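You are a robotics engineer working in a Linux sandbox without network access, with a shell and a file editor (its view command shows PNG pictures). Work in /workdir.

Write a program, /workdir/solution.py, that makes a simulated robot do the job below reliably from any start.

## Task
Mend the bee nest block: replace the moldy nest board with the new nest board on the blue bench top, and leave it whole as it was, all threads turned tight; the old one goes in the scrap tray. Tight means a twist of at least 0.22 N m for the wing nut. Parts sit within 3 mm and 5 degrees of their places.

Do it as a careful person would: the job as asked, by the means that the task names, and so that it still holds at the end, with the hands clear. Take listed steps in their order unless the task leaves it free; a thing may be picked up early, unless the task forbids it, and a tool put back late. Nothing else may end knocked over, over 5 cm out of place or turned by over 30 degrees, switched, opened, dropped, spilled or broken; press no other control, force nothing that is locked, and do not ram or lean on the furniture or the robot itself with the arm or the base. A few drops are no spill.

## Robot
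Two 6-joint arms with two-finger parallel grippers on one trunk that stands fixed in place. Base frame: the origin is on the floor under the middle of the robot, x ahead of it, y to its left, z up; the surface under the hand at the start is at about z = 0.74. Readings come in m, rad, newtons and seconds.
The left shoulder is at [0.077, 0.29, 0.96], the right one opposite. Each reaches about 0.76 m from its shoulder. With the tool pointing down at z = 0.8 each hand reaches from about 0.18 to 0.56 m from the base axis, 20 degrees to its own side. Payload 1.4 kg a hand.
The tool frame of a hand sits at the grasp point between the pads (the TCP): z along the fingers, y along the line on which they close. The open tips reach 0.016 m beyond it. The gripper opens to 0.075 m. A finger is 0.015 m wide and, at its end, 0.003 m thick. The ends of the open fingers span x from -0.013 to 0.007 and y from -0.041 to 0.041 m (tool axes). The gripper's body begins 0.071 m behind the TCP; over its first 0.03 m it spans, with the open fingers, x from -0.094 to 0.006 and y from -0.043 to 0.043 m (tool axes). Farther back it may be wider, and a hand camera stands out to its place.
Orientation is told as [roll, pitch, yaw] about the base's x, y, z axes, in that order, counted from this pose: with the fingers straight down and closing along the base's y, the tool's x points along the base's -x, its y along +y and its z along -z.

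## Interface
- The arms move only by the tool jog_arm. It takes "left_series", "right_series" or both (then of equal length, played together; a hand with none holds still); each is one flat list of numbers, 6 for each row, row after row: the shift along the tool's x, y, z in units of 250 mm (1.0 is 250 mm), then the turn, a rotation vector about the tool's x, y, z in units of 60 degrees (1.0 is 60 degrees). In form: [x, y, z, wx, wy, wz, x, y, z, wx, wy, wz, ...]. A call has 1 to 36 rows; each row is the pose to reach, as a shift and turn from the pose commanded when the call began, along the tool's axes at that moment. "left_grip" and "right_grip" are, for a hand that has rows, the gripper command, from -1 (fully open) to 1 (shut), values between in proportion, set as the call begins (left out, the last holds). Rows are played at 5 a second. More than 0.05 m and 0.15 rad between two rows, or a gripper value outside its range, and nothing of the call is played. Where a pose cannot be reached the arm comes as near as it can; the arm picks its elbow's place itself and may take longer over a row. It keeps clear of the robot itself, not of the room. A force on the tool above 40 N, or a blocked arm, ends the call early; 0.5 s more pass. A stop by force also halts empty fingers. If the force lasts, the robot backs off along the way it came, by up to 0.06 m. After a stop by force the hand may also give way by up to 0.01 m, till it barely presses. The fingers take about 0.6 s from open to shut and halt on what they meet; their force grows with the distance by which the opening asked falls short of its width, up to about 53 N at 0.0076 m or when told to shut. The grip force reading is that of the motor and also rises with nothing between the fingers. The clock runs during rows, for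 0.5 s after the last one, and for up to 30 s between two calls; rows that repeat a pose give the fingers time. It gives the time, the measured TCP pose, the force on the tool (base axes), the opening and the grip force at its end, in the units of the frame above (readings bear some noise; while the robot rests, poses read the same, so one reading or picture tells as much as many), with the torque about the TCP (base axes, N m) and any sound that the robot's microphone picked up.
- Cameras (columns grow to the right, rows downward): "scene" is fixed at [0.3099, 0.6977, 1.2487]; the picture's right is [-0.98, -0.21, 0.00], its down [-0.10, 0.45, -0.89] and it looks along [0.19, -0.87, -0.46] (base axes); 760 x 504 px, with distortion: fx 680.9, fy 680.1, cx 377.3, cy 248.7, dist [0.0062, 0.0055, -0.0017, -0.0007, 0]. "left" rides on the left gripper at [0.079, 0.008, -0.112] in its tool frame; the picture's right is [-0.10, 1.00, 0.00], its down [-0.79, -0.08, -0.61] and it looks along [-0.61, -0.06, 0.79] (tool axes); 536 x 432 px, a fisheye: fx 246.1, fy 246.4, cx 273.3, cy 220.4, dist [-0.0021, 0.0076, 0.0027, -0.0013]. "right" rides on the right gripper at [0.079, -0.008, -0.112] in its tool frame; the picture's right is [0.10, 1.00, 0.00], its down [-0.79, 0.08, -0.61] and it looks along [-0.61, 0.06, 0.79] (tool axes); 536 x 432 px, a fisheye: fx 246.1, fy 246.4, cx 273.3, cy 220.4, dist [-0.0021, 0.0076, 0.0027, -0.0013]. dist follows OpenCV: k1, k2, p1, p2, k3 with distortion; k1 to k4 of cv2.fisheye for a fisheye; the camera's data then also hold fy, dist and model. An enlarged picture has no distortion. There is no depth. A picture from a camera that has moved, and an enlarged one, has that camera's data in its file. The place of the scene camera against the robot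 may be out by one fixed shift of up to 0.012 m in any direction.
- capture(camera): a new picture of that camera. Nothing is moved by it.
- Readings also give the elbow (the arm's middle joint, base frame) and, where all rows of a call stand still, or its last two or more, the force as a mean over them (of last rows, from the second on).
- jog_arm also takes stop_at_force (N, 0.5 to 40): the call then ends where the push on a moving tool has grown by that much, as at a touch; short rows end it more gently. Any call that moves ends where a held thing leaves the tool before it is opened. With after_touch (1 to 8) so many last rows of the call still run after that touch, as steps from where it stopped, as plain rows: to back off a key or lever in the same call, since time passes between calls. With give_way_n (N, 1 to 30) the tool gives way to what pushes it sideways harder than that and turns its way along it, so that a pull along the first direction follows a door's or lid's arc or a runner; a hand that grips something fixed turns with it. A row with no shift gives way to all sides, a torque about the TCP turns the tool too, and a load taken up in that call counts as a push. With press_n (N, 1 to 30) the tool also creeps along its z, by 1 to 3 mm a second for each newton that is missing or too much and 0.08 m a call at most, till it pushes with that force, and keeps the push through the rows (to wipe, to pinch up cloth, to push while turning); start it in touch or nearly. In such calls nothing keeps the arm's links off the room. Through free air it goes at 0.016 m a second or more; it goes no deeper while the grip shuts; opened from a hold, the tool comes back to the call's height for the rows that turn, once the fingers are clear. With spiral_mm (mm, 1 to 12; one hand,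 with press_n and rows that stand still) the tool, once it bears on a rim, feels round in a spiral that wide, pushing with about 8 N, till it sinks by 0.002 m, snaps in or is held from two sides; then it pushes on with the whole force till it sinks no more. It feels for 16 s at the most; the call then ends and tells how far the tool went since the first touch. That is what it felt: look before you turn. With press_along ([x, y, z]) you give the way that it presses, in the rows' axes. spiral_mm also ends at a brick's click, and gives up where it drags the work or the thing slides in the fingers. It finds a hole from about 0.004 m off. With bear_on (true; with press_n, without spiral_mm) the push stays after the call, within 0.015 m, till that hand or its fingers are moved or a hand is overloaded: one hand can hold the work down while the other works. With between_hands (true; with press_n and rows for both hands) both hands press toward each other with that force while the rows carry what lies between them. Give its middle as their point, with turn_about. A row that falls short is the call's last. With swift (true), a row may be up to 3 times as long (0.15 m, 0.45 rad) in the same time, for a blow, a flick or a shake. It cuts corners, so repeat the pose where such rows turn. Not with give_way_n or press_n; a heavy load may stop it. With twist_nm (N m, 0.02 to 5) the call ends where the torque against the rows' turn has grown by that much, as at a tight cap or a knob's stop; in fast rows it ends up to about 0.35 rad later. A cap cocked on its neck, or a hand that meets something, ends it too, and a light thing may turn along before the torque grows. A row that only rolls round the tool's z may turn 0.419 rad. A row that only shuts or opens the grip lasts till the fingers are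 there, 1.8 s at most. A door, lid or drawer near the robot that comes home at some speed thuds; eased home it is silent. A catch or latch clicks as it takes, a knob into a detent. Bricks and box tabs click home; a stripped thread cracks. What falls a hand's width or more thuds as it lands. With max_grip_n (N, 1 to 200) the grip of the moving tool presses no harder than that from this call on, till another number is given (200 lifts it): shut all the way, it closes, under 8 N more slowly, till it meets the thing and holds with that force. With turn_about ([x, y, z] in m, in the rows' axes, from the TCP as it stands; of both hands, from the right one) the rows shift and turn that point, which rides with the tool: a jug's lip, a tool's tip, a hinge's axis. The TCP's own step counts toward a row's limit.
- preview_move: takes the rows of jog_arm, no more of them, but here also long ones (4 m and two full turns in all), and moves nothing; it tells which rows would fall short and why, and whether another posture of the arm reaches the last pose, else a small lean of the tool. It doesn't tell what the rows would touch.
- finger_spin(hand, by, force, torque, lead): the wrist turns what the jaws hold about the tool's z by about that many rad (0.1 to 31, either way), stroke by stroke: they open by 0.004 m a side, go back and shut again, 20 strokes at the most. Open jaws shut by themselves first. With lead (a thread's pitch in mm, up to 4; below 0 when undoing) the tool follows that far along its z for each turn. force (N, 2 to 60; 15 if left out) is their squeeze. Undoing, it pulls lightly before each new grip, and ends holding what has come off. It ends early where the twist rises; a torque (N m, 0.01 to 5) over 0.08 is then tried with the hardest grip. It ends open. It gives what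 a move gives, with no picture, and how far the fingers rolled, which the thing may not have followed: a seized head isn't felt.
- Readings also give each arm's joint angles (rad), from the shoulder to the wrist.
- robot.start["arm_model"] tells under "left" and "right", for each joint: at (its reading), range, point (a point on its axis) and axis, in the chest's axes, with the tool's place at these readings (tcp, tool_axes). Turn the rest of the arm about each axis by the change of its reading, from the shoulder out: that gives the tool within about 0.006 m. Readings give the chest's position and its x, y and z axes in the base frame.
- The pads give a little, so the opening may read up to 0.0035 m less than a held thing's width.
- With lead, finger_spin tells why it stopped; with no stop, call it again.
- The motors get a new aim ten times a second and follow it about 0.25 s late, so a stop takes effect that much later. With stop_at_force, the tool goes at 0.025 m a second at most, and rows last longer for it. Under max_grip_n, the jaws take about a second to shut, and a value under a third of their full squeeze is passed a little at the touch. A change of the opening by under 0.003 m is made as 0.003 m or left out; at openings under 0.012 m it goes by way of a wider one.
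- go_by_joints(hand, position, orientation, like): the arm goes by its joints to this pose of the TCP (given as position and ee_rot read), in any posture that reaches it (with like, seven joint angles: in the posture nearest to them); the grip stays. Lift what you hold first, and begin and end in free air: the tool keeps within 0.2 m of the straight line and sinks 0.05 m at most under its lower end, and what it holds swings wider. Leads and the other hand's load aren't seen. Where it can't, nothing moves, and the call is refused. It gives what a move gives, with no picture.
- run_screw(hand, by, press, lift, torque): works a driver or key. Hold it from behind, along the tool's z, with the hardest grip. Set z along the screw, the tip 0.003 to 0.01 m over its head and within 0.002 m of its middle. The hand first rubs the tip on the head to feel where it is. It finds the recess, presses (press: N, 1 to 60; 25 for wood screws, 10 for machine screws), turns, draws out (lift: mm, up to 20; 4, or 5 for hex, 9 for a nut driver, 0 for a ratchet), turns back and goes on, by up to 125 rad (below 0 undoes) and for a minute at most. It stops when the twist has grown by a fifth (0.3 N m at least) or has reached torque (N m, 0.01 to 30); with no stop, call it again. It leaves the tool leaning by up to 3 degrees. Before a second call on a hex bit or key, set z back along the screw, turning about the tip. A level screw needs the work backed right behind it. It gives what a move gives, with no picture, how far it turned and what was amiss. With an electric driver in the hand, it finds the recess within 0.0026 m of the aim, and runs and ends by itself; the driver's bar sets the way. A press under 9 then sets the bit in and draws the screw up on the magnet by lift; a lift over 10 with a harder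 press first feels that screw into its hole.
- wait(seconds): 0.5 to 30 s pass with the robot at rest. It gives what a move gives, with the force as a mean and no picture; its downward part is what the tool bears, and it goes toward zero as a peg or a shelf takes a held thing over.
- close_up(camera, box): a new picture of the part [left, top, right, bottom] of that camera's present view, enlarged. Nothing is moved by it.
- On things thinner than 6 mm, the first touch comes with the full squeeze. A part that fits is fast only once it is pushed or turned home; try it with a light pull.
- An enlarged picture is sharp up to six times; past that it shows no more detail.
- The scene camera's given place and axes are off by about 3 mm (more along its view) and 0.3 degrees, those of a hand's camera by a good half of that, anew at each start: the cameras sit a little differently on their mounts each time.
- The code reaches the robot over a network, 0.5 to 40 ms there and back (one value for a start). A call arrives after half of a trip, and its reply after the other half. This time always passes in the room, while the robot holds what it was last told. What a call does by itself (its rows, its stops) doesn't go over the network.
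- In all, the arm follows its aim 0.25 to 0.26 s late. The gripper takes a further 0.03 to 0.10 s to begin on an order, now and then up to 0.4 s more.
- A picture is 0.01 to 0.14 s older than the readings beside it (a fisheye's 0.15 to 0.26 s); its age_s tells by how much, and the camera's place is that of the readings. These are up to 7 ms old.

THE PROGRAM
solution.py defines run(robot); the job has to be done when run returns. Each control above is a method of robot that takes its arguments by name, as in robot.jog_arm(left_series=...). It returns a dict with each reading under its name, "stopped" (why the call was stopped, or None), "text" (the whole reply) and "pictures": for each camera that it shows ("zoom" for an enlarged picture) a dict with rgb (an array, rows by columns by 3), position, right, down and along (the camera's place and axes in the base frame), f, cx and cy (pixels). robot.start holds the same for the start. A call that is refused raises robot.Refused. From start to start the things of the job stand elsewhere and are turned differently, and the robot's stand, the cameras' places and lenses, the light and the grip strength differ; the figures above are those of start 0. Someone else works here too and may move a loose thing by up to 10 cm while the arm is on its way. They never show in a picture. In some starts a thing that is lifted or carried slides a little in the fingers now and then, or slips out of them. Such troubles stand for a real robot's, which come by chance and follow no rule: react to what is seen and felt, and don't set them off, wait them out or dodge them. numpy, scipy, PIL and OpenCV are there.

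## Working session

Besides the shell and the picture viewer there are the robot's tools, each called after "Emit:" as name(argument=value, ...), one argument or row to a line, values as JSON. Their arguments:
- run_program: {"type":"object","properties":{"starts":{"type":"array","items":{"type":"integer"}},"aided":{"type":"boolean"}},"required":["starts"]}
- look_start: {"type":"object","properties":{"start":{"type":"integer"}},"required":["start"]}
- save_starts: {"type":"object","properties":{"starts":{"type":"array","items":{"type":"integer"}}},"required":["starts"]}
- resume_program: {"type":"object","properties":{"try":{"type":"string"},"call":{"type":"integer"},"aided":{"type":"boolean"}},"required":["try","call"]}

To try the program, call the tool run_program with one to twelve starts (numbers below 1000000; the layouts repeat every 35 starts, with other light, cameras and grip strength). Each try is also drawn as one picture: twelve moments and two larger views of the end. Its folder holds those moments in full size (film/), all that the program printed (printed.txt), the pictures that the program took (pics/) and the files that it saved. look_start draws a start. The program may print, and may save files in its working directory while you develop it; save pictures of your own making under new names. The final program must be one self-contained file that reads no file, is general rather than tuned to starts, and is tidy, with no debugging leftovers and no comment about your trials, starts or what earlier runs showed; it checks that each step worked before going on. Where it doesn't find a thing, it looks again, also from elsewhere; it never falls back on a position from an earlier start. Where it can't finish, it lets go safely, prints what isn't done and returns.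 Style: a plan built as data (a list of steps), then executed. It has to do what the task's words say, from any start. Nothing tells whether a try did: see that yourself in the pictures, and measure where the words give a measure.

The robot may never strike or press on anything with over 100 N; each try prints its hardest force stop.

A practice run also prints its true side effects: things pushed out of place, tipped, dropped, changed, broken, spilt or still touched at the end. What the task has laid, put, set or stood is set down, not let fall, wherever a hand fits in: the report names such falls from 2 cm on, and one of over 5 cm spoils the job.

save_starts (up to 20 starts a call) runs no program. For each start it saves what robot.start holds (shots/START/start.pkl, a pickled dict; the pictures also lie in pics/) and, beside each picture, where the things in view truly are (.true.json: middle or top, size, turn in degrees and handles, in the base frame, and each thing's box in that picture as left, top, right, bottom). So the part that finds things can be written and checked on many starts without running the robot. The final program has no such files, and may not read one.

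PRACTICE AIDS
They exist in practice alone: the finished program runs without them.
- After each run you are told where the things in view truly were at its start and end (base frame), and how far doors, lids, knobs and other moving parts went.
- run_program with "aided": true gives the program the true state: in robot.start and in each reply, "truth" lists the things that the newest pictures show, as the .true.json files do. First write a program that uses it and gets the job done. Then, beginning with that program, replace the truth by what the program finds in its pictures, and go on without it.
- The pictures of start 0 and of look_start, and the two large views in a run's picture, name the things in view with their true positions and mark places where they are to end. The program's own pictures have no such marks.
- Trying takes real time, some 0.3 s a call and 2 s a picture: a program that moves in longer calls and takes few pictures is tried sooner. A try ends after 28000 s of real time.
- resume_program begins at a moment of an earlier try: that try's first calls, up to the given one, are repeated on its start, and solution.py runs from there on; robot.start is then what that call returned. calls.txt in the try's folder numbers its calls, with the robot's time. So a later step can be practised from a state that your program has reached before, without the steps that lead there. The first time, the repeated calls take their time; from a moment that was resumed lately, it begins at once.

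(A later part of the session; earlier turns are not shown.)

```bash
cd /workdir; grep "##\|STOP\|EXC" runs/049_start22/log.txt | head -120; cat runs/049_start22/printed.txt | head -30
```

```text
  20   22.7 ## done: find the things on the bench
  25   27.5 ## done: tell which board is moldy
  28   35.6 ## done: note where the block stands
  44   63.0 ## done: bring the block within easy reach
 146  278.1 ## done: take off wing nut 1
 244  486.9 ## done: take off wing nut 2
 258  511.3 STOP stopped in row 8 (right hand): the held thing left the tool; the commanded pose is now the measured one
 258  511.3 ## trying to roof: the right arm stopped short: stopped in row 8 (right hand): the held thing left the tool; the commanded pose is now the measured one
 266  517.4 ## trying to roof: there is no free spot within reach for the roof
 269  523.2 ## trying to roof: there is no free spot within reach for the roof
 272  526.6 ## trying to roof: there is no free spot within reach for the roof
 274  528.5 ## trying to roof: there is no free spot within reach for the roof
 276  530.5 ## trying to roof: there is no free spot within reach for the roof
 278  532.4 ## trying to roof: there is no free spot within reach for the roof
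 280  534.3 ## trying to roof: there is no free spot within reach for the roof
 282  536.3 ## trying to roof: there is no free spot within reach for the roof
 284  538.2 ## trying to roof: there is no free spot within reach for the roof
 286  540.1 ## trying to roof: there is no free spot within reach for the roof
 288  542.0 ## trying to roof: there is no free spot within reach for the roof
 290  544.0 ## trying to roof: there is no free spot within reach for the roof
 292  545.9 ## trying to roof: there is no free spot within reach for the roof
 294  547.8 ## trying to roof: there is no free spot within reach for the roof
 296  549.7 ## trying to roof: there is no free spot within reach for the roof
 298  551.6 ## trying to roof: there is no free spot within reach for the roof
 300  553.6 ## trying to roof: there is no free spot within reach for the roof
 302  555.5 ## trying to roof: there is no free spot within reach for the roof
 304  557.4 ## trying to roof: there is no free spot within reach for the roof
 306  559.4 ## trying to roof: there is no free spot within reach for the roof
 308  561.3 ## trying to roof: there is no free spot within reach for the roof
 310  563.2 ## trying to roof: there is no free spot within reach for the roof
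 312  565.1 ## trying to roof: there is no free spot within reach for the roof
 312  565.1 ## not done: roof; turn; b5
 315  570.8 ## done: take the hands away
 315  570.8 ## end real 798 s
312 565s not done: roof; turn; b5
315 571s end real 798 s
```

View /workdir/runs/049_start22/film.png

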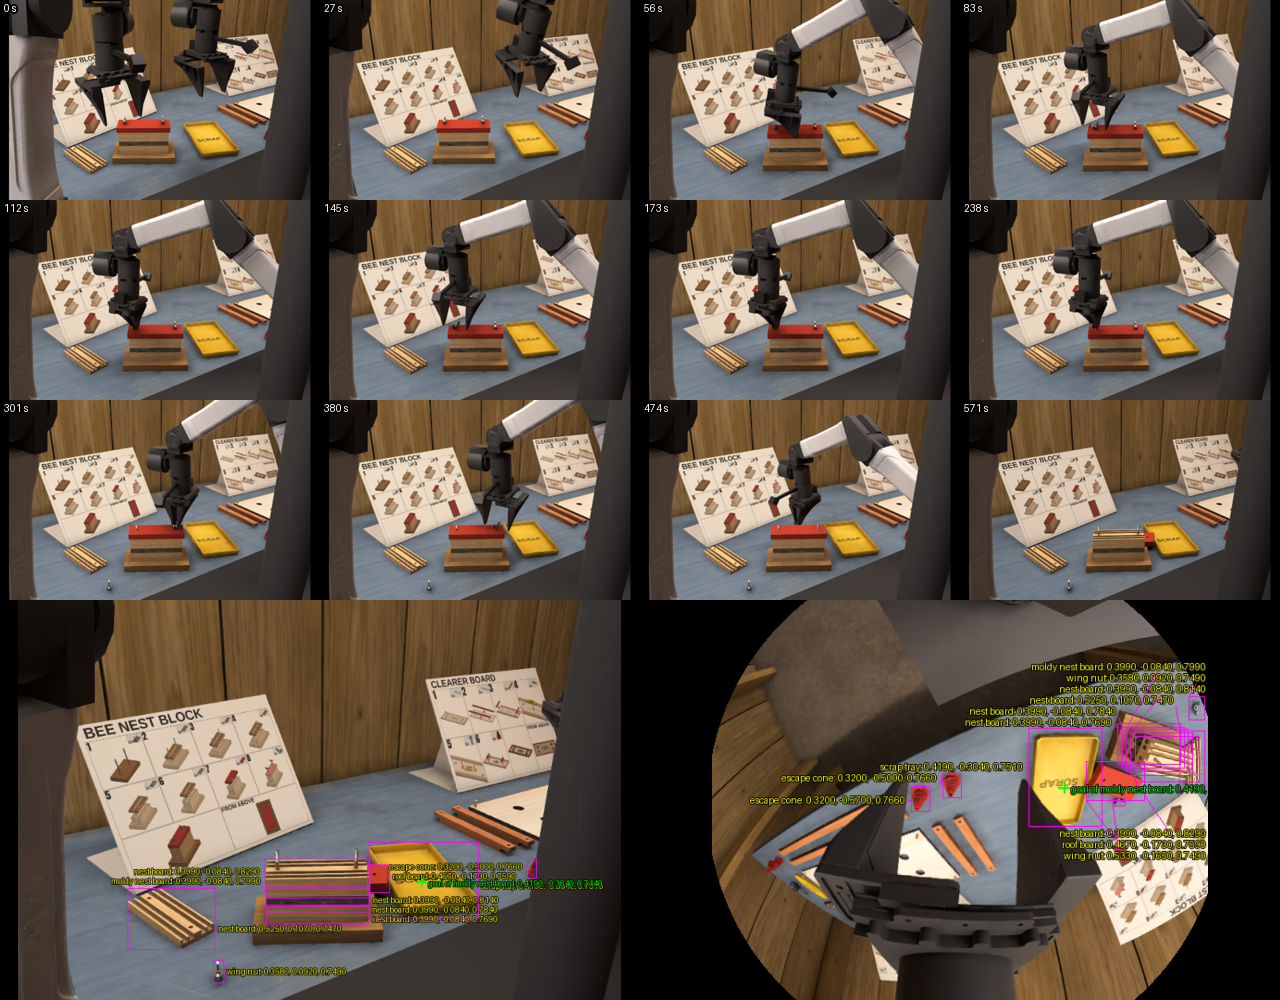

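```bash
cd /workdir; sed -n '/ 245 /,/ 270 /p' runs/049_start22/log.txt | cut -c1-220 | head -90; wc -l dev/src/*.py; cat dev/x13.py dev/src/x13.py 2>/dev/null | head -100
```

```text
 245  495.1   travel r (395.3 -97.5 903.7 | -118.3 t156.1) err [-0.3 -1.7 -0.3 -1.5 -0.4 -9. ]
 246  495.1    fit the block r q 0.75 d [-0.1  0.1  0.4  3.  -0.9 -3.5] sd [0.1 0.1 0.2 1.1 0.8 0.9] 
 246  495.1    learn (405.2 -78.8 740.0 | 62.0 t0.0)  
 247  497.3     line r go [  0.4   1.3 -25.4] err [-0.1 -0.7  1.6 -1.1 -2.8 -2.1]
 248  497.3    fit the block r q 0.75 d [ 0.5  0.4  0.2  1.7 -1.3  3. ] sd [0.1 0.1 0.2 1.1 0.8 0.9] 
 248  497.3    learn (405.2 -78.6 740.0 | 62.2 t0.0)  
 249  499.3     line r go [  0.1   1.1 -23.5] err [-0.5 -0.8  0.7 -2.7 -1.3 -4.2]
 250  499.3    fit the block r q 0.71 d [ 0.3  0.3 -0.1  0.7 -0.7 -0.1] sd [0.1 0.1 0.1 1.2 0.9 1.1] 
 250  499.3    learn (405.1 -78.4 740.0 | 62.2 t0.0)  
 251  501.0     line r go [ 0.4  1.1 -0.8] err [ 1.2  0.1  0.2 -1.  -4.2 -3.2]
 252  502.4     grip 0 -> 57.0 F 60.3 moved [-0.1  0.2  0.1  1.1  0.7 -1.4]
 253  503.9     line r go [-0.9  0.5 13. ] err [-0.4 -0.7 -2.1 -0.3  0.4 -0.5]
 254  505.4     line r go [ 0.4  0.7 13. ] err [-0.8 -0.7 -2.7  0.2 -0.5 -0.3]
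 255  507.0     line r go [ 0.8  0.7 13. ] err [-1.7 -1.1 -1.4 -2.8  4.9 -0.2]
 256  508.7     line r go [ 0.  0. 14.] err [-2.7 -1.4 -3.5 -4.5  8.6  0.1]
 257  508.7    fit the roof r q 0.86 d [-0.2  0.2 -0.1  0.   1.   0.8] sd [0.1 0.1 0.1 3.  0.9 0.7] 
 257  508.7   held the roof moved [-0.2  0.2 -0.1  0.   1.   0.8] w 57.0 (400.3 -81.2 879.9 | 62.2 t0.9) 
 258  511.3 STOP stopped in row 8 (right hand): the held thing left the tool; the commanded pose is now the measured one
 258  511.3 ## trying to roof: the right arm stopped short: stopped in row 8 (right hand): the held thing left the tool; the commanded pose is now the measured one
 261  514.0  lose the roof (511.5 -159.3 889.4 | 47.8 t0.5) -> (511.5 -159.3 740.0 | 47.8 t0.0) 
 262  515.7     grip 75 -> 75.0 F 0.0 moved [-0.   0.   0.   0.2  0.1  0.3]
 263  517.4     line r go [ 0.  0. 11.] err [-0.6 -0.2 -1.7  0.8 -3.3 -0.1]
 265  517.4    fit the block r q 0.70 d [  -2.4   -0.4   -1.3    1.     1.  -177.5] sd [0.1 0.1 0.2 1.6 1.2 1. ] 
 265  517.4    learn (405.0 -80.1 740.0 | 62.0 t0.0)  
 265  517.4  spot? the block right True (405.0 -80.1 740.0 | 62.0 t0.0) 
 266  517.4    fit the roof r q 0.81 d [ -28.9   27.7   11.1  -15.4  132.1 -133. ] sd [0.2 0.1 0.3 6.3 2.9 1. ] 
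 266  517.4    learn (472.7 -169.0 751.1 | 50.1 t7.6)  
 266  517.4  spot? the roof right True (472.7 -169.0 751.1 | 50.1 t7.6) 
 266  517.4 ## trying to roof: there is no free spot within reach for the roof
 269  523.2     line r go [0.  0.  0.3] err [0.1 0.  0.6 0.  0.1 0. ]
 269  523.2 ## trying to roof: there is no free spot within reach for the roof
 272  526.6     line r go [0. 0. 0.] err [-0.1 -0.   0.2  0.  -0.3  0. ]
 272  526.6 ## trying to roof: there is no free spot within reach for the roof
 274  528.5 ## trying to roof: there is no free spot within reach for the roof
 276  530.5 ## trying to roof: there is no free spot within reach for the roof
 278  532.4 ## trying to roof: there is no free spot within reach for the roof
 280  534.3 ## trying to roof: there is no free spot within reach for the roof
 282  536.3 ## trying to roof: there is no free spot within reach for the roof
 284  538.2 ## trying to roof: there is no free spot within reach for the roof
 286  540.1 ## trying to roof: there is no free spot within reach for the roof
 288  542.0 ## trying to roof: there is no free spot within reach for the roof
 290  544.0 ## trying to roof: there is no free spot within reach for the roof
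 292  545.9 ## trying to roof: there is no free spot within reach for the roof
 294  547.8 ## trying to roof: there is no free spot within reach for the roof
 296  549.7 ## trying to roof: there is no free spot within reach for the roof
 298  551.6 ## trying to roof: there is no free spot within reach for the roof
 300  553.6 ## trying to roof: there is no free spot within reach for the roof
 302  555.5 ## trying to roof: there is no free spot within reach for the roof
 304  557.4 ## trying to roof: there is no free spot within reach for the roof
 306  559.4 ## trying to roof: there is no free spot within reach for the roof
 308  561.3 ## trying to roof: there is no free spot within reach for the roof
 310  563.2 ## trying to roof: there is no free spot within reach for the roof
 312  565.1 ## trying to roof: there is no free spot within reach for the roof
 312  565.1 ## not done: roof; turn; b5
 315  570.8 ## done: take the hands away
 315  570.8 ## end real 798 s
   279 dev/src/a_geom.py
   144 dev/src/b_vision.py
   108 dev/src/c_chain.py
   252 dev/src/d_arm.py
   123 dev/src/e_bench.py
   353 dev/src/f_scene.py
   230 dev/src/g_plan.py
   441 dev/src/h_hands.py
   295 dev/src/i_job.py
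  2225 total
# ---- practice only: nuts off; a spot that is blocked; a block that strays without its roof; letting go
def _turn_block(job,angle,done):
    if done: return
    done.append(1); W=job.meant_pose; n=job.nuts[1]; was=job.block.pose()
    job.shift_block(was@n.seat@level(0,0,0,angle*DEG)@inv(n.seat)); job.meant_pose=W; job.block.move(was)
def _blocked(job,layer,done):
    if done: return job.lay_aside(layer,None)
    fs=job.free_spots; T=job.tray.pose()
    def near_tray(part,margin):
        job.tray.base.move(raised(pose((2,0,0))@T,0))
        try: s=fs(part,margin)
        finally: job.tray.base.move(T)
        return s[np.argsort(np.linalg.norm(s[:,:2,3]-T[:2,3]+[0.05,0],axis=1),kind='stable')]
    done.append(1); _,arm,grasp,_s=job.best_transfer(layer,job.tray.pose()@both_ways(np.array([level(0,45*MM*k,0,0) for k in(1,-1)])),job.tray.base)
    job.take(arm,layer,grasp); job.set_down(layer,_s)
def _hold(job,layer):
    _,arm,grasp,spot=job.best_spot(layer); job.take(arm,layer,grasp); job.travel(arm,raised(spot,60*MM)@inv(layer.offset))
def _run(robot):
    job=Job(robot); k=int(robot.start['left_position'][0]*1e4)%3; L('CASE',k)
    if not execute(job,first_steps(job)): return
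    plan=repair_steps(job)[:3]; roof,b5,b4=job.layers[:2:-1]
    if k==0: plan+=[('blocked',_blocked,job,roof,[])]
    if k==1: plan+=[('roof',job.lay_aside,roof,None),('turn',_turn_block,job,-35,[]),('b5',job.lay_aside,b5,roof)]
    if k==2: plan+=[('hold',_hold,job,roof)]
    execute(job,plan); execute(job,last_steps(job)[1:],False)
```

```bash
cd /workdir/dev; cat src/g_plan.py src/h_hands.py
```

```text
# ---------------------------------------------------------------- choosing grasps, places and paths

PINCH = 12 * MM
PINCH_HEIGHT = 8 * MM
SWEEP = 98 * DEG
NARROW = NUT[0] + 16 * MM
NO_WAY = (-1, None, None, None)


def hand_over(T, lean=0.0, back=0.0):
    """The tool's pose with the fingers pinching at T, `back` of it toward the camera, and leaning that way."""
    return T @ pose((-back, 0, 0), (0, -lean, 0)) @ pose(turn=TOOL_DOWN) @ pose((0, 0, -PINCH))


def grasps_of(kind):
    """Poses of the tool in a part's frame, what each costs, and which let the camera see the rods' foot."""
    if kind == "toppled":
        ways = np.array([(flip, lean, (np.cos(flip) - lean + 0.14) * 6 * MM)
                         for flip in (0, np.pi) for lean in np.array([9, -15, 22]) * DEG])
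    elif kind == "nut":
        ways = lattice([0, np.pi], np.array([6, 10, 14, 20, 32, -15]) * DEG, [0]).reshape(-1, 3)
    else:
        ways = lattice([0, np.pi], np.array([0, 8, 16, 24]) * DEG, np.array([0, 15, 30, 42]) * MM).reshape(-1, 3)
    _, lean, back = ways.T
    tools = np.array([hand_over(level(0, 0, PINCH_HEIGHT, flip), *way) for flip, *way in ways])
    costs = 0.6 * np.abs(lean - 9 * DEG)
    if kind in ("nut", "toppled"):
        return tools, costs, np.full(len(tools), True)
    sighted = (back > 0.17 * (lean - 9 * DEG)) & (back > 0.1 * (4 * DEG - lean))
    return tools, costs + 5 * np.abs(back - 18 * MM), sighted


class Planner(Scene):
    """A merit of 1 means ample reach and room, one of 0 that there is none left."""

    def __init__(self, robot):
        super().__init__(robot)
        self.failed_grasps, self.failed_spots, self.meant_pose = [], [], None

    def headroom(self, T, place):
        """How far a part or the fingertips rise from a pose to be clear of the place where it is."""
        return np.maximum(BENCH_Z + ROD_TOP + 16 * MM - T[..., 2, 3], 45 * MM) if place is self.block else 40 * MM

    def merit(self, poses, grasps, place=None, opening=FULL_OPENING):
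        """The merit of holding a part, for each arm, grasp and pose; `place` is what it rests on."""
        above = poses.copy()
        above[:, 2, 3] += self.headroom(poses, place)
        tools = np.array([poses, above])[:, None] @ grasps[:, None]
        reach = np.array([arm.slack(tools).min(0) for arm in self.arms]) / 0.15
        hand = hand_points(opening)
        gap, worth = np.full(reach.shape[1:], -1.0), (reach > 0).any(0)
        points, tips = carry(tools[0][worth], hand), hand[:, 2] > -20 * MM
        around = self.clearance(points, place)
        around = np.where(tips, np.maximum(around, 1.5 * MM + 0.1 * around), around - 10 * MM)
        over_bench = points[..., 2] - BENCH_Z + np.where(tips, 15 * MM, -3 * MM)
        gap[worth] = np.minimum(around, over_bench).min(-1).clip(None, 15 * MM)
        for tool in self.failed_grasps:
            gap[worth] -= 12 * MM * (np.abs(points - carry(tool, hand)).max((1, 2)) < 10 * MM)
        return np.minimum(reach, gap / (15 * MM)).clip(-1, 1)

    def ways_to_hold(self, part, threading=False):
        """The grasps of a part where it is now, with the merit and the cost of each for each arm."""
        if part.base in self.arms:
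            return inv(part.offset)[None], np.where([[arm is part.base] for arm in self.arms], 1.0, -9.0), np.zeros(1)
        grasps, costs, sighted = grasps_of(part.kind)
        merit = self.merit(part.pose()[None], grasps, part.base)[..., 0]
        keep = (merit > 0).any(0) & (sighted | (not threading))
        return grasps[keep], merit[:, keep], costs[keep]

    def ways_onward(self, part, targets, place):
        """Like ways_to_hold, for a part at the best of the targets."""
        grasps, costs, sighted = grasps_of(part.kind)
        return grasps, self.merit(targets, grasps, place).max(2) - 9 * (~sighted & (place is self.block)), costs

    def best_transfer(self, part, targets, place):
        """The merit, arm, grasp and target of the best way to take a part to one of the targets."""
        grasps, at_source, costs = self.ways_to_hold(part, place is self.block)
        if not len(grasps):
            return NO_WAY
        merit = np.minimum(at_source[..., None], self.merit(targets, grasps, place))
        a, g, t = np.unravel_index((merit - costs[:, None] - 0.002 * np.arange(len(targets))).argmax(), merit.shape)
        return merit[a, g, t], self.arms[a], grasps[g], targets[t]

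    def free_spots(self, part, margin):
        """Poses on the bare bench with a margin round the part, the nearest ones first."""
        ground = footprint(np.maximum(part.size, BOARD[1]))
        cells = GRID[::5, ::5][self.map.room[::5, ::5] > BOARD[1] / 2 + margin / 2]
        for T in self.failed_spots:
            cells = cells[np.linalg.norm(cells - T[:3, 3], axis=1) > 50 * MM]
        spots = np.array([pose(cell) @ turn for cell in cells for turn in ANY_TURN])
        spots = spots[on_grid(self.map.room, carry(spots, ground)).min(1) > margin / 2]
        place = part.base if isinstance(part.base, Place) and part.base is not self.block else None
        spots = spots[self.clearance(carry(spots, ground + [0, 0, 8 * MM]), place).min(1) > margin]
        return spots[np.argsort(np.linalg.norm(spots[:, :2, 3] - part.pose()[:2, 3], axis=1), kind="stable")]

    def best_spot(self, part, onward=None):
        """Like best_transfer, to a free spot from which the part can be taken again in one of the `onward` ways."""
        grasps, at_source, costs = self.ways_to_hold(part)
        best = NO_WAY
        for margin, worth in ((32 * MM, 1.0), (20 * MM, 0.6)) if len(grasps) else ():
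            spots = self.free_spots(part, margin)
            for first in range(0, len(spots), 60):
                some = spots[first:first + 60]
                score = np.minimum(at_source[..., None], self.merit(some, grasps)) - costs[:, None]
                if onward and score.max() > best[0]:
                    later, at_end, later_costs = onward
                    back = np.minimum(at_end[..., None], self.merit(some, later)) - later_costs[:, None]
                    score = np.minimum(score, back.max((0, 1))) + 0.05 * score
                a, g, t = np.unravel_index(score.argmax(), score.shape)
                far = np.linalg.norm(some[:, :2, 3] - part.pose()[:2, 3], axis=1)
                value = min(score[a, g, t], worth) - 0.5 * far[t]
                if value > best[0] and score[a, g, t] > -0.1:
                    best = (value, self.arms[a], grasps[g], some[t])
                if best[0] > min(worth, at_source.max()) - 0.5 * far[-1] - 0.1:
                    break
        if best[1] is None:
            raise Trouble(f"there is no free spot within reach for {part.name}")
        return best

    def ease(self, part, poses):
        """The merit, less the cost, of the best usual grasp of a standing part at each of these poses."""
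        grasps, costs, _ = grasps_of(part.kind)
        return (self.merit(poses, grasps, part.base) - costs[:, None]).max((0, 1))

    def best_drag(self, layer):
        """The arm, the pose of its shut fingers over a layer, and a pose to slide it toward.

        The layer may trail the fingers, so it has to be easy to take a little short of that pose too.
        """
        here, shifts = layer.pose(), lattice(np.arange(-7, 8), np.arange(-7, 8), [0]).reshape(-1, 3) * 20 * MM
        ways = carry(here, footprint(layer.size) + [0, 0, 8 * MM]) + np.linspace(0, shifts, 6)[:, :, None]
        room = np.minimum(self.clearance(ways, layer.base), on_grid(self.map.room, ways)).min(-1)
        shifts = shifts[(room > room[0].clip(None, 8 * MM) - MM).all(0)]
        trailing = shifts * np.maximum(1 - 25 * MM / (np.linalg.norm(shifts, axis=1, keepdims=True) + 1e-9), 0)
        goals, short = (np.array([pose(shift) @ here for shift in some]) for some in (shifts, trailing))
        worth = np.minimum(self.ease(layer, goals), self.ease(layer, short)).clip(None, 0.7) - 2 * distance(goals, here)
        best = np.argsort(-worth)[:20]
        across_grooves = np.array([90, -90, 65, -65, 115, -115, 40, -40, 140, -140]) * DEG
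        touches = np.array([hand_over(level(x * MM, 0, layer.size[2] + 10 * MM, yaw), lean * DEG)
                            for x in (0, -35, 35) for lean in (9, 22, 32) for yaw in across_grooves])
        merit = self.merit(np.array([here, *goals[best]]), touches, layer.base, 0)
        merit = np.minimum(merit[..., :1], merit[..., 1:])
        score = np.minimum(merit, worth[best] + 0.2) + 0.1 * worth[best] - 0.0005 * np.arange(len(touches))[:, None]
        a, g, t = np.unravel_index(score.argmax(), score.shape)
        if merit[a, g, t] < -0.2:
            raise Trouble(f"no hand can get at {layer.name}")
        return self.arms[a], touches[g], goals[best[t]]

    def best_pinch(self, nut):
        """The merit, arm and grasp for taking a nut from any side, with a clear view and a clear way down."""
        grasps = np.array([hand_over(level(0, 0, PINCH_HEIGHT, yaw * DEG), lean * DEG)
                           for lean in (9, -15, 22, -28, 32, 40) for yaw in range(0, 360, 15)])
        tools, block = nut.pose() @ grasps, self.shape_of(self.foot)[0].at(self.block.pose())
        hidden = block.hides((tools @ self.arms[0].told_mount)[:, :3, 3], nut.corners().mean(0))
        by_roof = carry(raised(tools, SEAT - self.height_of(nut) - 10 * MM), hand_points(NARROW))
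        merit = self.merit(nut.pose()[None], grasps, nut.base, NARROW)[..., 0] + 0.15 * grasps[:, 2, 2] ** 2
        merit -= 9 * (hidden | (self.clearance(by_roof, nut.base).min(1) < 4 * MM))
        a, g = np.unravel_index(merit.argmax(), merit.shape)
        return merit[a, g], self.arms[a], grasps[g]

    def best_wrench(self, rod):
        """The merit, arm, grasp and middle heading for turning a nut that sits at this pose."""
        grasps, costs, _ = (ways[:4] for ways in grasps_of("nut"))
        choices = []
        for arm in self.arms:
            middle = arm.chain.bearing(rod)
            poses = np.array([level(*rod[:3, 3] + [0, 0, rise], middle + turn)
                              for turn in np.linspace(-SWEEP, SWEEP, 7) for rise in (0, 30 * MM)])
            merits = (arm.slack(poses @ grasps[:, None]).min(1) / 0.15).clip(-1, 1.5)
            choices += [(merit - cost, arm, grasp, middle) for merit, cost, grasp in zip(merits, costs, grasps)]
        return max(choices, key=lambda choice: choice[0])

    def work_merit(self, T, stray=None):
        """How well the arms could work on the block if it stood at a pose, and get at a stray nut beside it."""
        nuts = min(self.best_wrench(T @ nut.seat)[0] for nut in self.nuts)
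        if stray:
            nuts = min(nuts, gap_to_box(stray.pose()[None, :3, 3], T, FOOT)[0] / 0.09)
        if nuts < 0:
            return nuts
        grasps, costs, sighted = grasps_of("board")
        boards = self.merit((T @ self.new.seat)[None], grasps, self.block)[..., 0] - costs
        return min(nuts, boards[:, sighted].max() + 0.1, boards.max(1).min() + 0.5)

    def best_work_pose(self, stray=None):
        """The pose nearest to the block's own, with a free way to it, at which there is ample reach and room."""
        here = self.block.pose()
        shifts = lattice(np.arange(-14, 5), np.arange(-10, 11), [0]).reshape(-1, 3) * 10 * MM
        best = (self.work_merit(here, stray) + 0.3, here)
        for shift in shifts[np.argsort(np.linalg.norm(shifts, axis=1), kind="stable")][1:]:
            if best[0] > 0.8:
                break
            way = np.array([pose(shift * share) @ here for share in (0.5, 1)])
            points = carry(way, footprint(FOOT) + [0, 0, 8 * MM])
            if on_grid(self.map.room, points).min() > 8 * MM and self.clearance(points, self.block).min() > 22 * MM:
                best = max(best, (self.work_merit(way[1], stray) - 0.001, way[1]), key=lambda choice: choice[0])
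        return best[1]

    def aloft(self, arm, T, height):
        """The posture at or above a height over a pose, drawn in toward the shoulder as far as need be."""
        T = raised(T, max(height - T[2, 3], 0))
        inward = unit((arm.chain.points[0] - T[:3, 3]) * [1, 1, 0])
        poses = np.array([pose(inward * step) @ T for step in np.arange(20) * 10 * MM])
        return arm.chain.inverse(poses[(arm.slack(poses) > 0.03).argmax()])

    def best_trail(self, arm, goal):
        """Postures that lead to a pose, as low as is clear of everything."""
        start, end = arm.joints(), arm.chain.inverse(goal)
        if arm.slack(goal) < -0.08:
            raise Trouble(f"the {arm.side} arm cannot reach there")
        points = hand_points(arm.opening)
        for thing in self.known():
            if thing.base is arm:
                points = np.vstack([points, carry(thing.offset, footprint(thing.size))])
        best = (-np.inf, None)
        for height in (None, 0.81, 0.85, 0.89, 0.92, 0.95, 0.98):
            stops = [start, *(self.aloft(arm, T, height) for T in (arm.pose(), goal) if height), end]
            if np.isnan(stops).any():
                continue
            trail = np.vstack([np.linspace(a, b, 25) for a, b in zip(stops, stops[1:])])
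            tools = arm.chain.forward(trail)
            swept = carry(tools, points)
            gap = np.minimum(self.clearance(swept), swept[..., 2] - BENCH_Z).min(1)
            gone = np.append(0, np.cumsum(strides(tools)))
            wanted = np.minimum(gap[0] + 0.15 * gone, gap[-1] + 0.15 * (gone[-1] - gone)).clip(None, 25 * MM)
            best = max(best, ((gap - wanted).min(), trail), key=lambda choice: choice[0])
            if best[0] > -3 * MM:
                break
        return best[1]


# ---------------------------------------------------------------- handling

HOVER = 4.5 * MM
AIMS = np.array([(0, 0, 0), (0, 0, 0), (0, 0, 0), (1, 0, 0), (-1, 0, 0), (0, 1, 0), (0, -1, 0),
                 (0, 0, 14), (0, 0, -14), (2, 0, 0), (-2, 0, 0)]) * MM


class Hands(Planner):
    """Taking, carrying and putting down. Each method checks its work and raises Trouble if it failed."""

    def park(self, arm):
        goal = hand_over(level(0.2, 0.42 * arm.sign, 0.99, 30 * DEG * arm.sign))
        if distance(arm.pose(), goal) > 50 * MM:
            arm.run_along(self.best_trail(arm, goal), FAST)

    def travel(self, arm, goal):
        self.park(next(other for other in self.arms if other is not arm))
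        arm.run_along(self.best_trail(arm, goal), STEADY if self.held(arm) else FAST)
        if distance(arm.pose(), goal) > 35 * MM:
            arm.relax()
            raise Trouble(f"something holds the {arm.side} arm back")

    def open_hand(self, arm, opening=FULL_OPENING):
        if abs(arm.opening - opening) > 2 * MM:
            arm.grip(opening)

    def withdraw(self, arm, height):
        """Go straight up, by this much or as far as the arm reaches."""
        poses = np.array([raised(arm.pose(), share * height) for share in np.linspace(1, 0, 11)])
        arm.line(poses[(arm.slack(poses) > min(0, arm.slack(poses[-1]) - 0.01)).argmax()], STEADY / 2)
< truncated lines 263-364 >
...5 * MM:
            before = self.height_of(part)
            step = 13 * MM if way > 0 else min(before - height, 13 * MM)
            arm.line(self.on_rods(part, before + way * step), SLOW, push=TOUCH, rest=1)
            if way * (self.height_of(part) - before) < step / 2 - 1.5 * MM:
                arm.relax()
                sticking += 1
                if sticking > 6:
                    raise Trouble(f"{part.name} sticks on the rods")
                self.sight(part)

    def sight(self, part):
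        """Measure how a held part sits in the fingers and where the block is."""
        arm = part.base
        self.gauge_held(part)
        self.look(arm, self.foot)

    def line_up(self, part, aim):
        """Bring a held part to where a dip lands its holes on the tips of the rods."""
        arm = part.base
        goal = self.on_rods(part, ROD_TOP - 0.5 * MM) @ part.offset @ level(aim[0], aim[1], 0, aim[2])
        holes = [(0, 0, 0)] if part.kind == "nut" else [(-ROD_X, 0, 0), (ROD_X, 0, 0)]
        tolerance = np.array([0.1, 0.1, 0.1, 15, 15, 50 if part.kind == "nut" else 2]) * MM
        for _ in range(8):
            drop = part.pose()[2, 3] - goal[2, 3]
            landing = arm.chain.forward(arm.dipped(drop)) @ part.offset
            miss = np.linalg.norm((carry(landing, holes) - carry(goal, holes))[:, :2], axis=1).max()
            if miss < 0.45 * MM and 1.5 * MM < drop < 9 * MM and tilt_of(landing) < 1.5 * DEG:
                break
            by_wrist = arm.chain.approach(arm.dipped(drop), goal, tolerance, np.array([1e-5, 1, 1e-5, 1, 1, 1]),
                                          part.offset)
            if tilt_of(arm.chain.forward(by_wrist) @ part.offset) > 1.2 * DEG or not 2.5 * MM < drop < 9 * MM:
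                posture = arm.chain.inverse(goal @ inv(part.offset))
                posture[1] += HOVER / arm.chain.jacobian(posture)[2, 1]
                arm.line(arm.chain.forward(posture), rest=1)
            else:
                by_wrist[:3] = arm.joints()[:3]
                arm.follow(by_wrist[None], push=TOUCH)
        return part.pose()[2, 3] - goal[2, 3]

    def slips_on(self, part):
        """Whether light dips take a held part from the tips of the rods down onto them."""
        for k in range(8):
            before = self.height_of(part)
            part.base.dip(3.5 * MM)
            if self.height_of(part) < ROD_TOP - 4.5 * MM:
                return True
            if k and self.height_of(part) > before - 0.6 * MM:
                break
        return False

    def thread(self, part, target, height):
        """Take a held part over the rods, turned like the target, and down them to a height."""
        arm = part.base
        self.travel(arm, raised(target, BENCH_Z + ROD_TOP + 18 * MM - target[2, 3]) @ inv(part.offset))
        self.sight(part)
        arm.line(self.on_rods(part, ROD_TOP + HOVER + 1.5 * MM))
        for aim in AIMS:
            self.line_up(part, aim)
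            self.sight(part)
            arm.dip(self.line_up(part, aim) + 3 * MM)
            if self.slips_on(part):
                break
            arm.dip(self.height_of(part) - ROD_TOP - HOVER)
        else:
            raise Trouble(f"{part.name} does not go onto the rods")
        self.glide(part, height + 2 * MM)
        arm.line(self.on_rods(part, height - 3 * MM), CREEP, push=TOUCH)
        self.check_grip(part)

    def drag(self, layer):
        """Slide a layer over the bench to where it can be taken, with the shut fingers pressed on it."""
        arm, touch, goal = self.best_drag(layer)
        self.close_on(arm, layer, touch, 0)
        try:
            for T in (layer.pose(), goal):
                arm.line(raised(T @ touch, -9 * MM), push=-4 * UP)
        finally:
            self.put(layer, self.fallen(layer, arm.pose() @ inv(touch)), 5 * MM)
            self.withdraw(arm, 45 * MM)
        self.open_hand(arm)
        self.look(arm, layer, 5 * MM)

    def bring(self, part, targets, place):
        """Get a part into a hand that can take it to one of the targets, and give that target."""
        for _ in range(3):
            if part.kind in LAYERS and self.is_on_bench(part) and self.ease(part, part.pose()[None]) < 0:
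                self.drag(part)
        merit, arm, grasp, target = self.best_transfer(part, targets, place)
        if merit < 0.25:
            detour, other, first_grasp, spot = self.best_spot(part, self.ways_onward(part, targets, place))
            if detour > merit + 0.1:
                self.take(other, part, first_grasp)
                self.set_down(part, spot)
                merit, arm, grasp, target = self.best_transfer(part, targets, place)
        if merit < -0.25:
            raise Trouble(f"no hand can take {part.name} to its place")
        self.take(arm, part, grasp)
        return target

    def rescue(self, nut):
        """Move a nut from a tight spot to open ground. Where the block leaves no room for that, push it aside."""
        if self.best_pinch(nut)[0] < 0.1:
            self.shift_block(self.best_work_pose(nut))
        merit, arm, grasp = self.best_pinch(nut)
        if merit < -0.2:
            nut.missing = True
            raise Trouble(f"no hand can get at {nut.name}")
        self.close_on(arm, nut, grasp, NARROW)
        nut.attach(arm, inv(grasp))
        self.withdraw(arm, 25 * MM)
        if arm.opening < 1.5 * MM:
            raise Trouble(f"the fingers missed {nut.name}")
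        grasps, costs, _ = grasps_of(nut.kind)
        spot = self.best_spot(nut, (grasps, np.ones((2, len(grasps))), costs))[3]
        self.travel(arm, raised(spot, 25 * MM) @ grasp)
        self.lower(nut, spot)
        self.put(nut, spot, 5 * MM)
        self.open_hand(arm, NARROW)
        self.withdraw(arm, 60 * MM)
        self.look(arm, nut, 5 * MM)

    def stand_up(self, nut):
        """See that a loose nut stands upright and within reach.

        A toppled one is taken by the tips of its wings and rolled: from its wings onto its hub, and from
        there until it tips onto its foot.
        """
        low_down = nut.base not in self.arms and self.height_of(nut) < FOOT[2] + 2 * MM
        if low_down and self.ease(nut, nut.pose()[None]) < 0.2:
            self.rescue(nut)
        onto_hub = pose(turn=(0, 28 * DEG, 0))
        onto_foot = turned(pose((0, 0, 3.5 * MM), (0, -43 * DEG, 0)), 90 * DEG) @ inv(ON_SIDE)
        for _ in range(3):
            if nut.kind == "nut":
                return
            spots = both_ways(self.free_spots(nut, 45 * MM)[:1000:7])
            spot = self.bring(nut, spots @ onto_foot, None) @ inv(onto_foot)
            on_wings = tilt_of(nut.seen @ ON_SIDE) > tilt_of(ON_SIDE) + 6 * DEG
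            self.set_down(nut, spot @ (onto_hub if on_wings else onto_foot))
        raise Trouble(f"{nut.name} does not stand up")

    def shift_block(self, goal):
        """Take the block by its top layer to a pose: just off the bench if it is bolted, else sliding."""
        self.meant_pose = goal
        if np.allclose(goal, self.block.pose()):
            return
        top, bolted = self.stack()[-1], all(nut.base is self.block for nut in self.nuts)
        lift, weight = bolted * 5 * MM, bolted * BLOCK_WEIGHT * UP
        grasps, costs, _ = grasps_of(top.kind)
        ends = np.array([top.pose(), goal @ top.offset])
        merit = self.merit(ends, grasps, self.block).min(2) - costs - 8 * np.abs(grasps[:, 0, 3])
        a, g = np.unravel_index(merit.argmax(), merit.shape)
        arm = self.arms[a]
        self.grasp(arm, top, grasps[g])
        offset = inv(arm.pose()) @ self.block.pose()
        try:
            arm.line(raised(arm.pose(), lift), CREEP, push=weight)
            arm.line(raised(goal, lift) @ inv(offset), SLOW, push=weight)
            arm.settle(raised(goal, 0.6 * lift) @ inv(offset), 1.5 * MM, push=weight)
            arm.line(raised(goal, -2 * MM) @ inv(offset), CREEP, push=TOUCH)
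        finally:
            self.block.move(arm.pose() @ offset)
            self.block.loosen(2 * MM)
        self.open_hand(arm)
        self.withdraw(arm, 45 * MM)
        self.look(arm, self.foot, 2 * MM)


# ---------------------------------------------------------------- turning a wing nut

QUARTER = 90 * DEG
LOOSEN, TIGHTEN = 1, -1
LIGHT_GRIP = NUT[1] - 4 * MM
NEAR_SEAT = 1.7 * MM  # a nut that shows no higher than this may be touching the roof
HOLD_DOWN = -12  # N on a seated nut, so that the block does not turn along
TIGHT_READING = 0.4  # N m at the wrist: the 0.22 that is asked for, the joint's own friction and a margin


class Wrench:
    """A hand that turns a nut in half turns. Headings are counted from the middle of its stroke."""

    def __init__(self, hands, nut):
        self.hands, self.nut = hands, nut
        _, self.arm, self.grasp, self.middle = hands.best_wrench(hands.block.pose() @ nut.seat)

    def ways_to_hold(self):
        """The grasps with which this hand can bring the nut to its rod, with their merits and costs."""
        merits = np.where([[arm is self.arm] * 2 for arm in self.hands.arms], 1.0, -9.0)
        return both_ways(np.eye(4)) @ self.grasp, merits, np.zeros(2)

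    def rise(self):
        return self.hands.height_of(self.nut) - SEAT

    def heading(self):
        return wrap(yaw_of(self.arm.pose() @ inv(self.grasp)) - self.middle)

    def nut_at(self, heading, rise):
        return level(*(self.hands.block.pose() @ self.nut.seat)[:3, 3] + rise * UP, self.middle + heading)

    def tool(self, heading, rise):
        return self.nut_at(heading, rise) @ self.grasp

    def start(self, way):
        """The heading, as far back as can be, at which the fingers fit beside the wings."""
        wings = way * (yaw_of(self.nut.pose()) - self.middle)
        return way * max(wrap(wings + 30 * DEG, np.pi) - 30 * DEG, -QUARTER)

    def sweep(self, heading, pace, lead=0.0, **options):
        first, rise = self.heading(), self.rise()
        turns = eased(abs(heading - first) / pace) * (heading - first)
        poses = [self.tool(first + turn, rise + lead * turn / (2 * np.pi)) for turn in turns]
        return self.arm.follow(self.arm.chain.inverse(poses), **options)

    def come(self, way):
        """Bring the open fingers round the nut."""
        self.hands.open_hand(self.arm)
        self.hands.travel(self.arm, self.tool(self.start(way), self.rise() + 35 * MM))
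        self.hands.look(self.arm, self.hands.foot, 2 * MM)
        self.hands.gauge_nut(self.arm, self.nut, search=True)
        self.arm.line(self.tool(self.heading(), self.rise()))

    def engage(self, way, opening):
        """Swing the open fingers back and close them on the nut."""
        self.hands.open_hand(self.arm)
        for _ in range(3):
            if abs(self.start(way) - self.heading()) > 12 * DEG:
                self.sweep(self.start(way), 0.3)
            self.hands.gauge_nut(self.arm, self.nut)
            if abs(self.start(way) - self.heading()) <= 12 * DEG:
                break
        self.arm.settle(self.tool(self.heading(), self.rise()), 1.3 * MM, rest=1)
        self.arm.grip(opening)
        if abs(self.arm.opening - NUT[1]) > 5 * MM:
            raise Trouble(f"the fingers missed {self.nut.name}")

    def turn(self, heading, pace, push, **options):
        """Turn the gripped nut, pushing it up or down the while; False if the twist stopped it."""
        first = self.heading()
        done = self.sweep(heading, pace, PITCH, rest=1, push=push * UP, **options)
        turn = self.heading() - first
        self.nut.offset = turned(raised(self.nut.offset, PITCH * turn / (2 * np.pi)), turn)
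        return done

    def comes_free(self):
        """Pull lightly at the gripped nut; whether it slides up its rod while the block stays down."""
        hands, arm, low = self.hands, self.arm, self.arm.pose()
        arm.line(raised(low, 7 * MM), CREEP, push=TOUCH)
        if arm.pose()[2, 3] - low[2, 3] < 3.5 * MM:
            return False
        fit = hands.fit(arm, hands.foot, hands.block.pose(), six(2 * MM, 0.015))
        return not fit or carry(arm.camera() @ fit.pose, [self.nut.seat[:3, 3]])[0, 2] < BENCH_Z + SEAT + 3 * MM

    def unscrew(self):
        """Turn the nut off its thread and lift it from the rod. Where it binds, it could take the block along."""
        self.come(LOOSEN)
        for _ in range(24):
            seated = self.rise() < NEAR_SEAT
            self.engage(LOOSEN, 0 if seated else LIGHT_GRIP)
            held, last = inv(self.arm.pose()) @ self.nut.pose(), self.rise() > THREAD_LENGTH - 0.7 * MM
            pace, push, limit = (0.12, -8, 0.8) if seated else (0.12, 0, 0.1) if last else (0.2, 0, 0.2)
            self.turn(QUARTER, pace, push, twist_nm=limit)
            if last and self.comes_free():
                self.nut.attach(self.arm, held)
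                self.arm.grip(0)
                self.hands.glide(self.nut, ROD_TOP + 3 * MM)
                self.hands.withdraw(self.arm, 14 * MM)
                return self.hands.gauge_held(self.nut)
        raise Trouble(f"{self.nut.name} does not come off")

    def start_thread(self):
        """Set the held nut on its rod and give it a first half turn."""
        self.hands.thread(self.nut, self.nut_at(QUARTER, 0), SEAT + THREAD_LENGTH)
        turn = yaw_of(self.nut.pose()) - yaw_of(self.hands.block.pose())
        self.nut.attach(self.hands.block, level(self.nut.seat[0, 3], 0, SEAT + THREAD_LENGTH, turn))
        self.arm.grip(LIGHT_GRIP)
        self.turn(-QUARTER, 0.2, -2.5, twist_nm=0.2)

    def run_down(self):
        """Turn the nut down until it touches the roof."""
        for _ in range(24):
            self.engage(TIGHTEN, LIGHT_GRIP)
            if self.rise() > NEAR_SEAT:
                self.turn(-QUARTER, 0.2, -2.5 * (self.rise() > THREAD_LENGTH - 1.2 * MM), twist_nm=0.2)
            elif not self.turn(-QUARTER, 0.08, HOLD_DOWN, twist_nm=0.1):
                return
        raise Trouble(f"{self.nut.name} does not run down")

    def tighten(self):
        """Turn the seated nut on in small steps until it is tight."""
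        for _ in range(5):
            self.engage(TIGHTEN, 0)
            heading, twists = self.heading() - 5 * DEG, [0, 0]
            while heading > -SWEEP:
                self.turn(heading, 0.1, HOLD_DOWN)
                twists.append(abs(self.arm.twist))
                if np.mean(twists[-3:]) > TIGHT_READING or np.mean(twists[-2:]) > 1.15 * TIGHT_READING:
                    return
                heading -= (10 if len(twists) > 4 and twists[-1] < 0.28 else 4) * DEG
        raise Trouble(f"{self.nut.name} does not get tight")

    def leave(self):
        self.arm.relax()
        self.hands.open_hand(self.arm)
        self.hands.gauge_nut(self.arm, self.nut)
        self.hands.withdraw(self.arm, 35 * MM)
        if self.rise() > NEAR_SEAT:
            raise Trouble(f"{self.nut.name} is not down on the roof")
```

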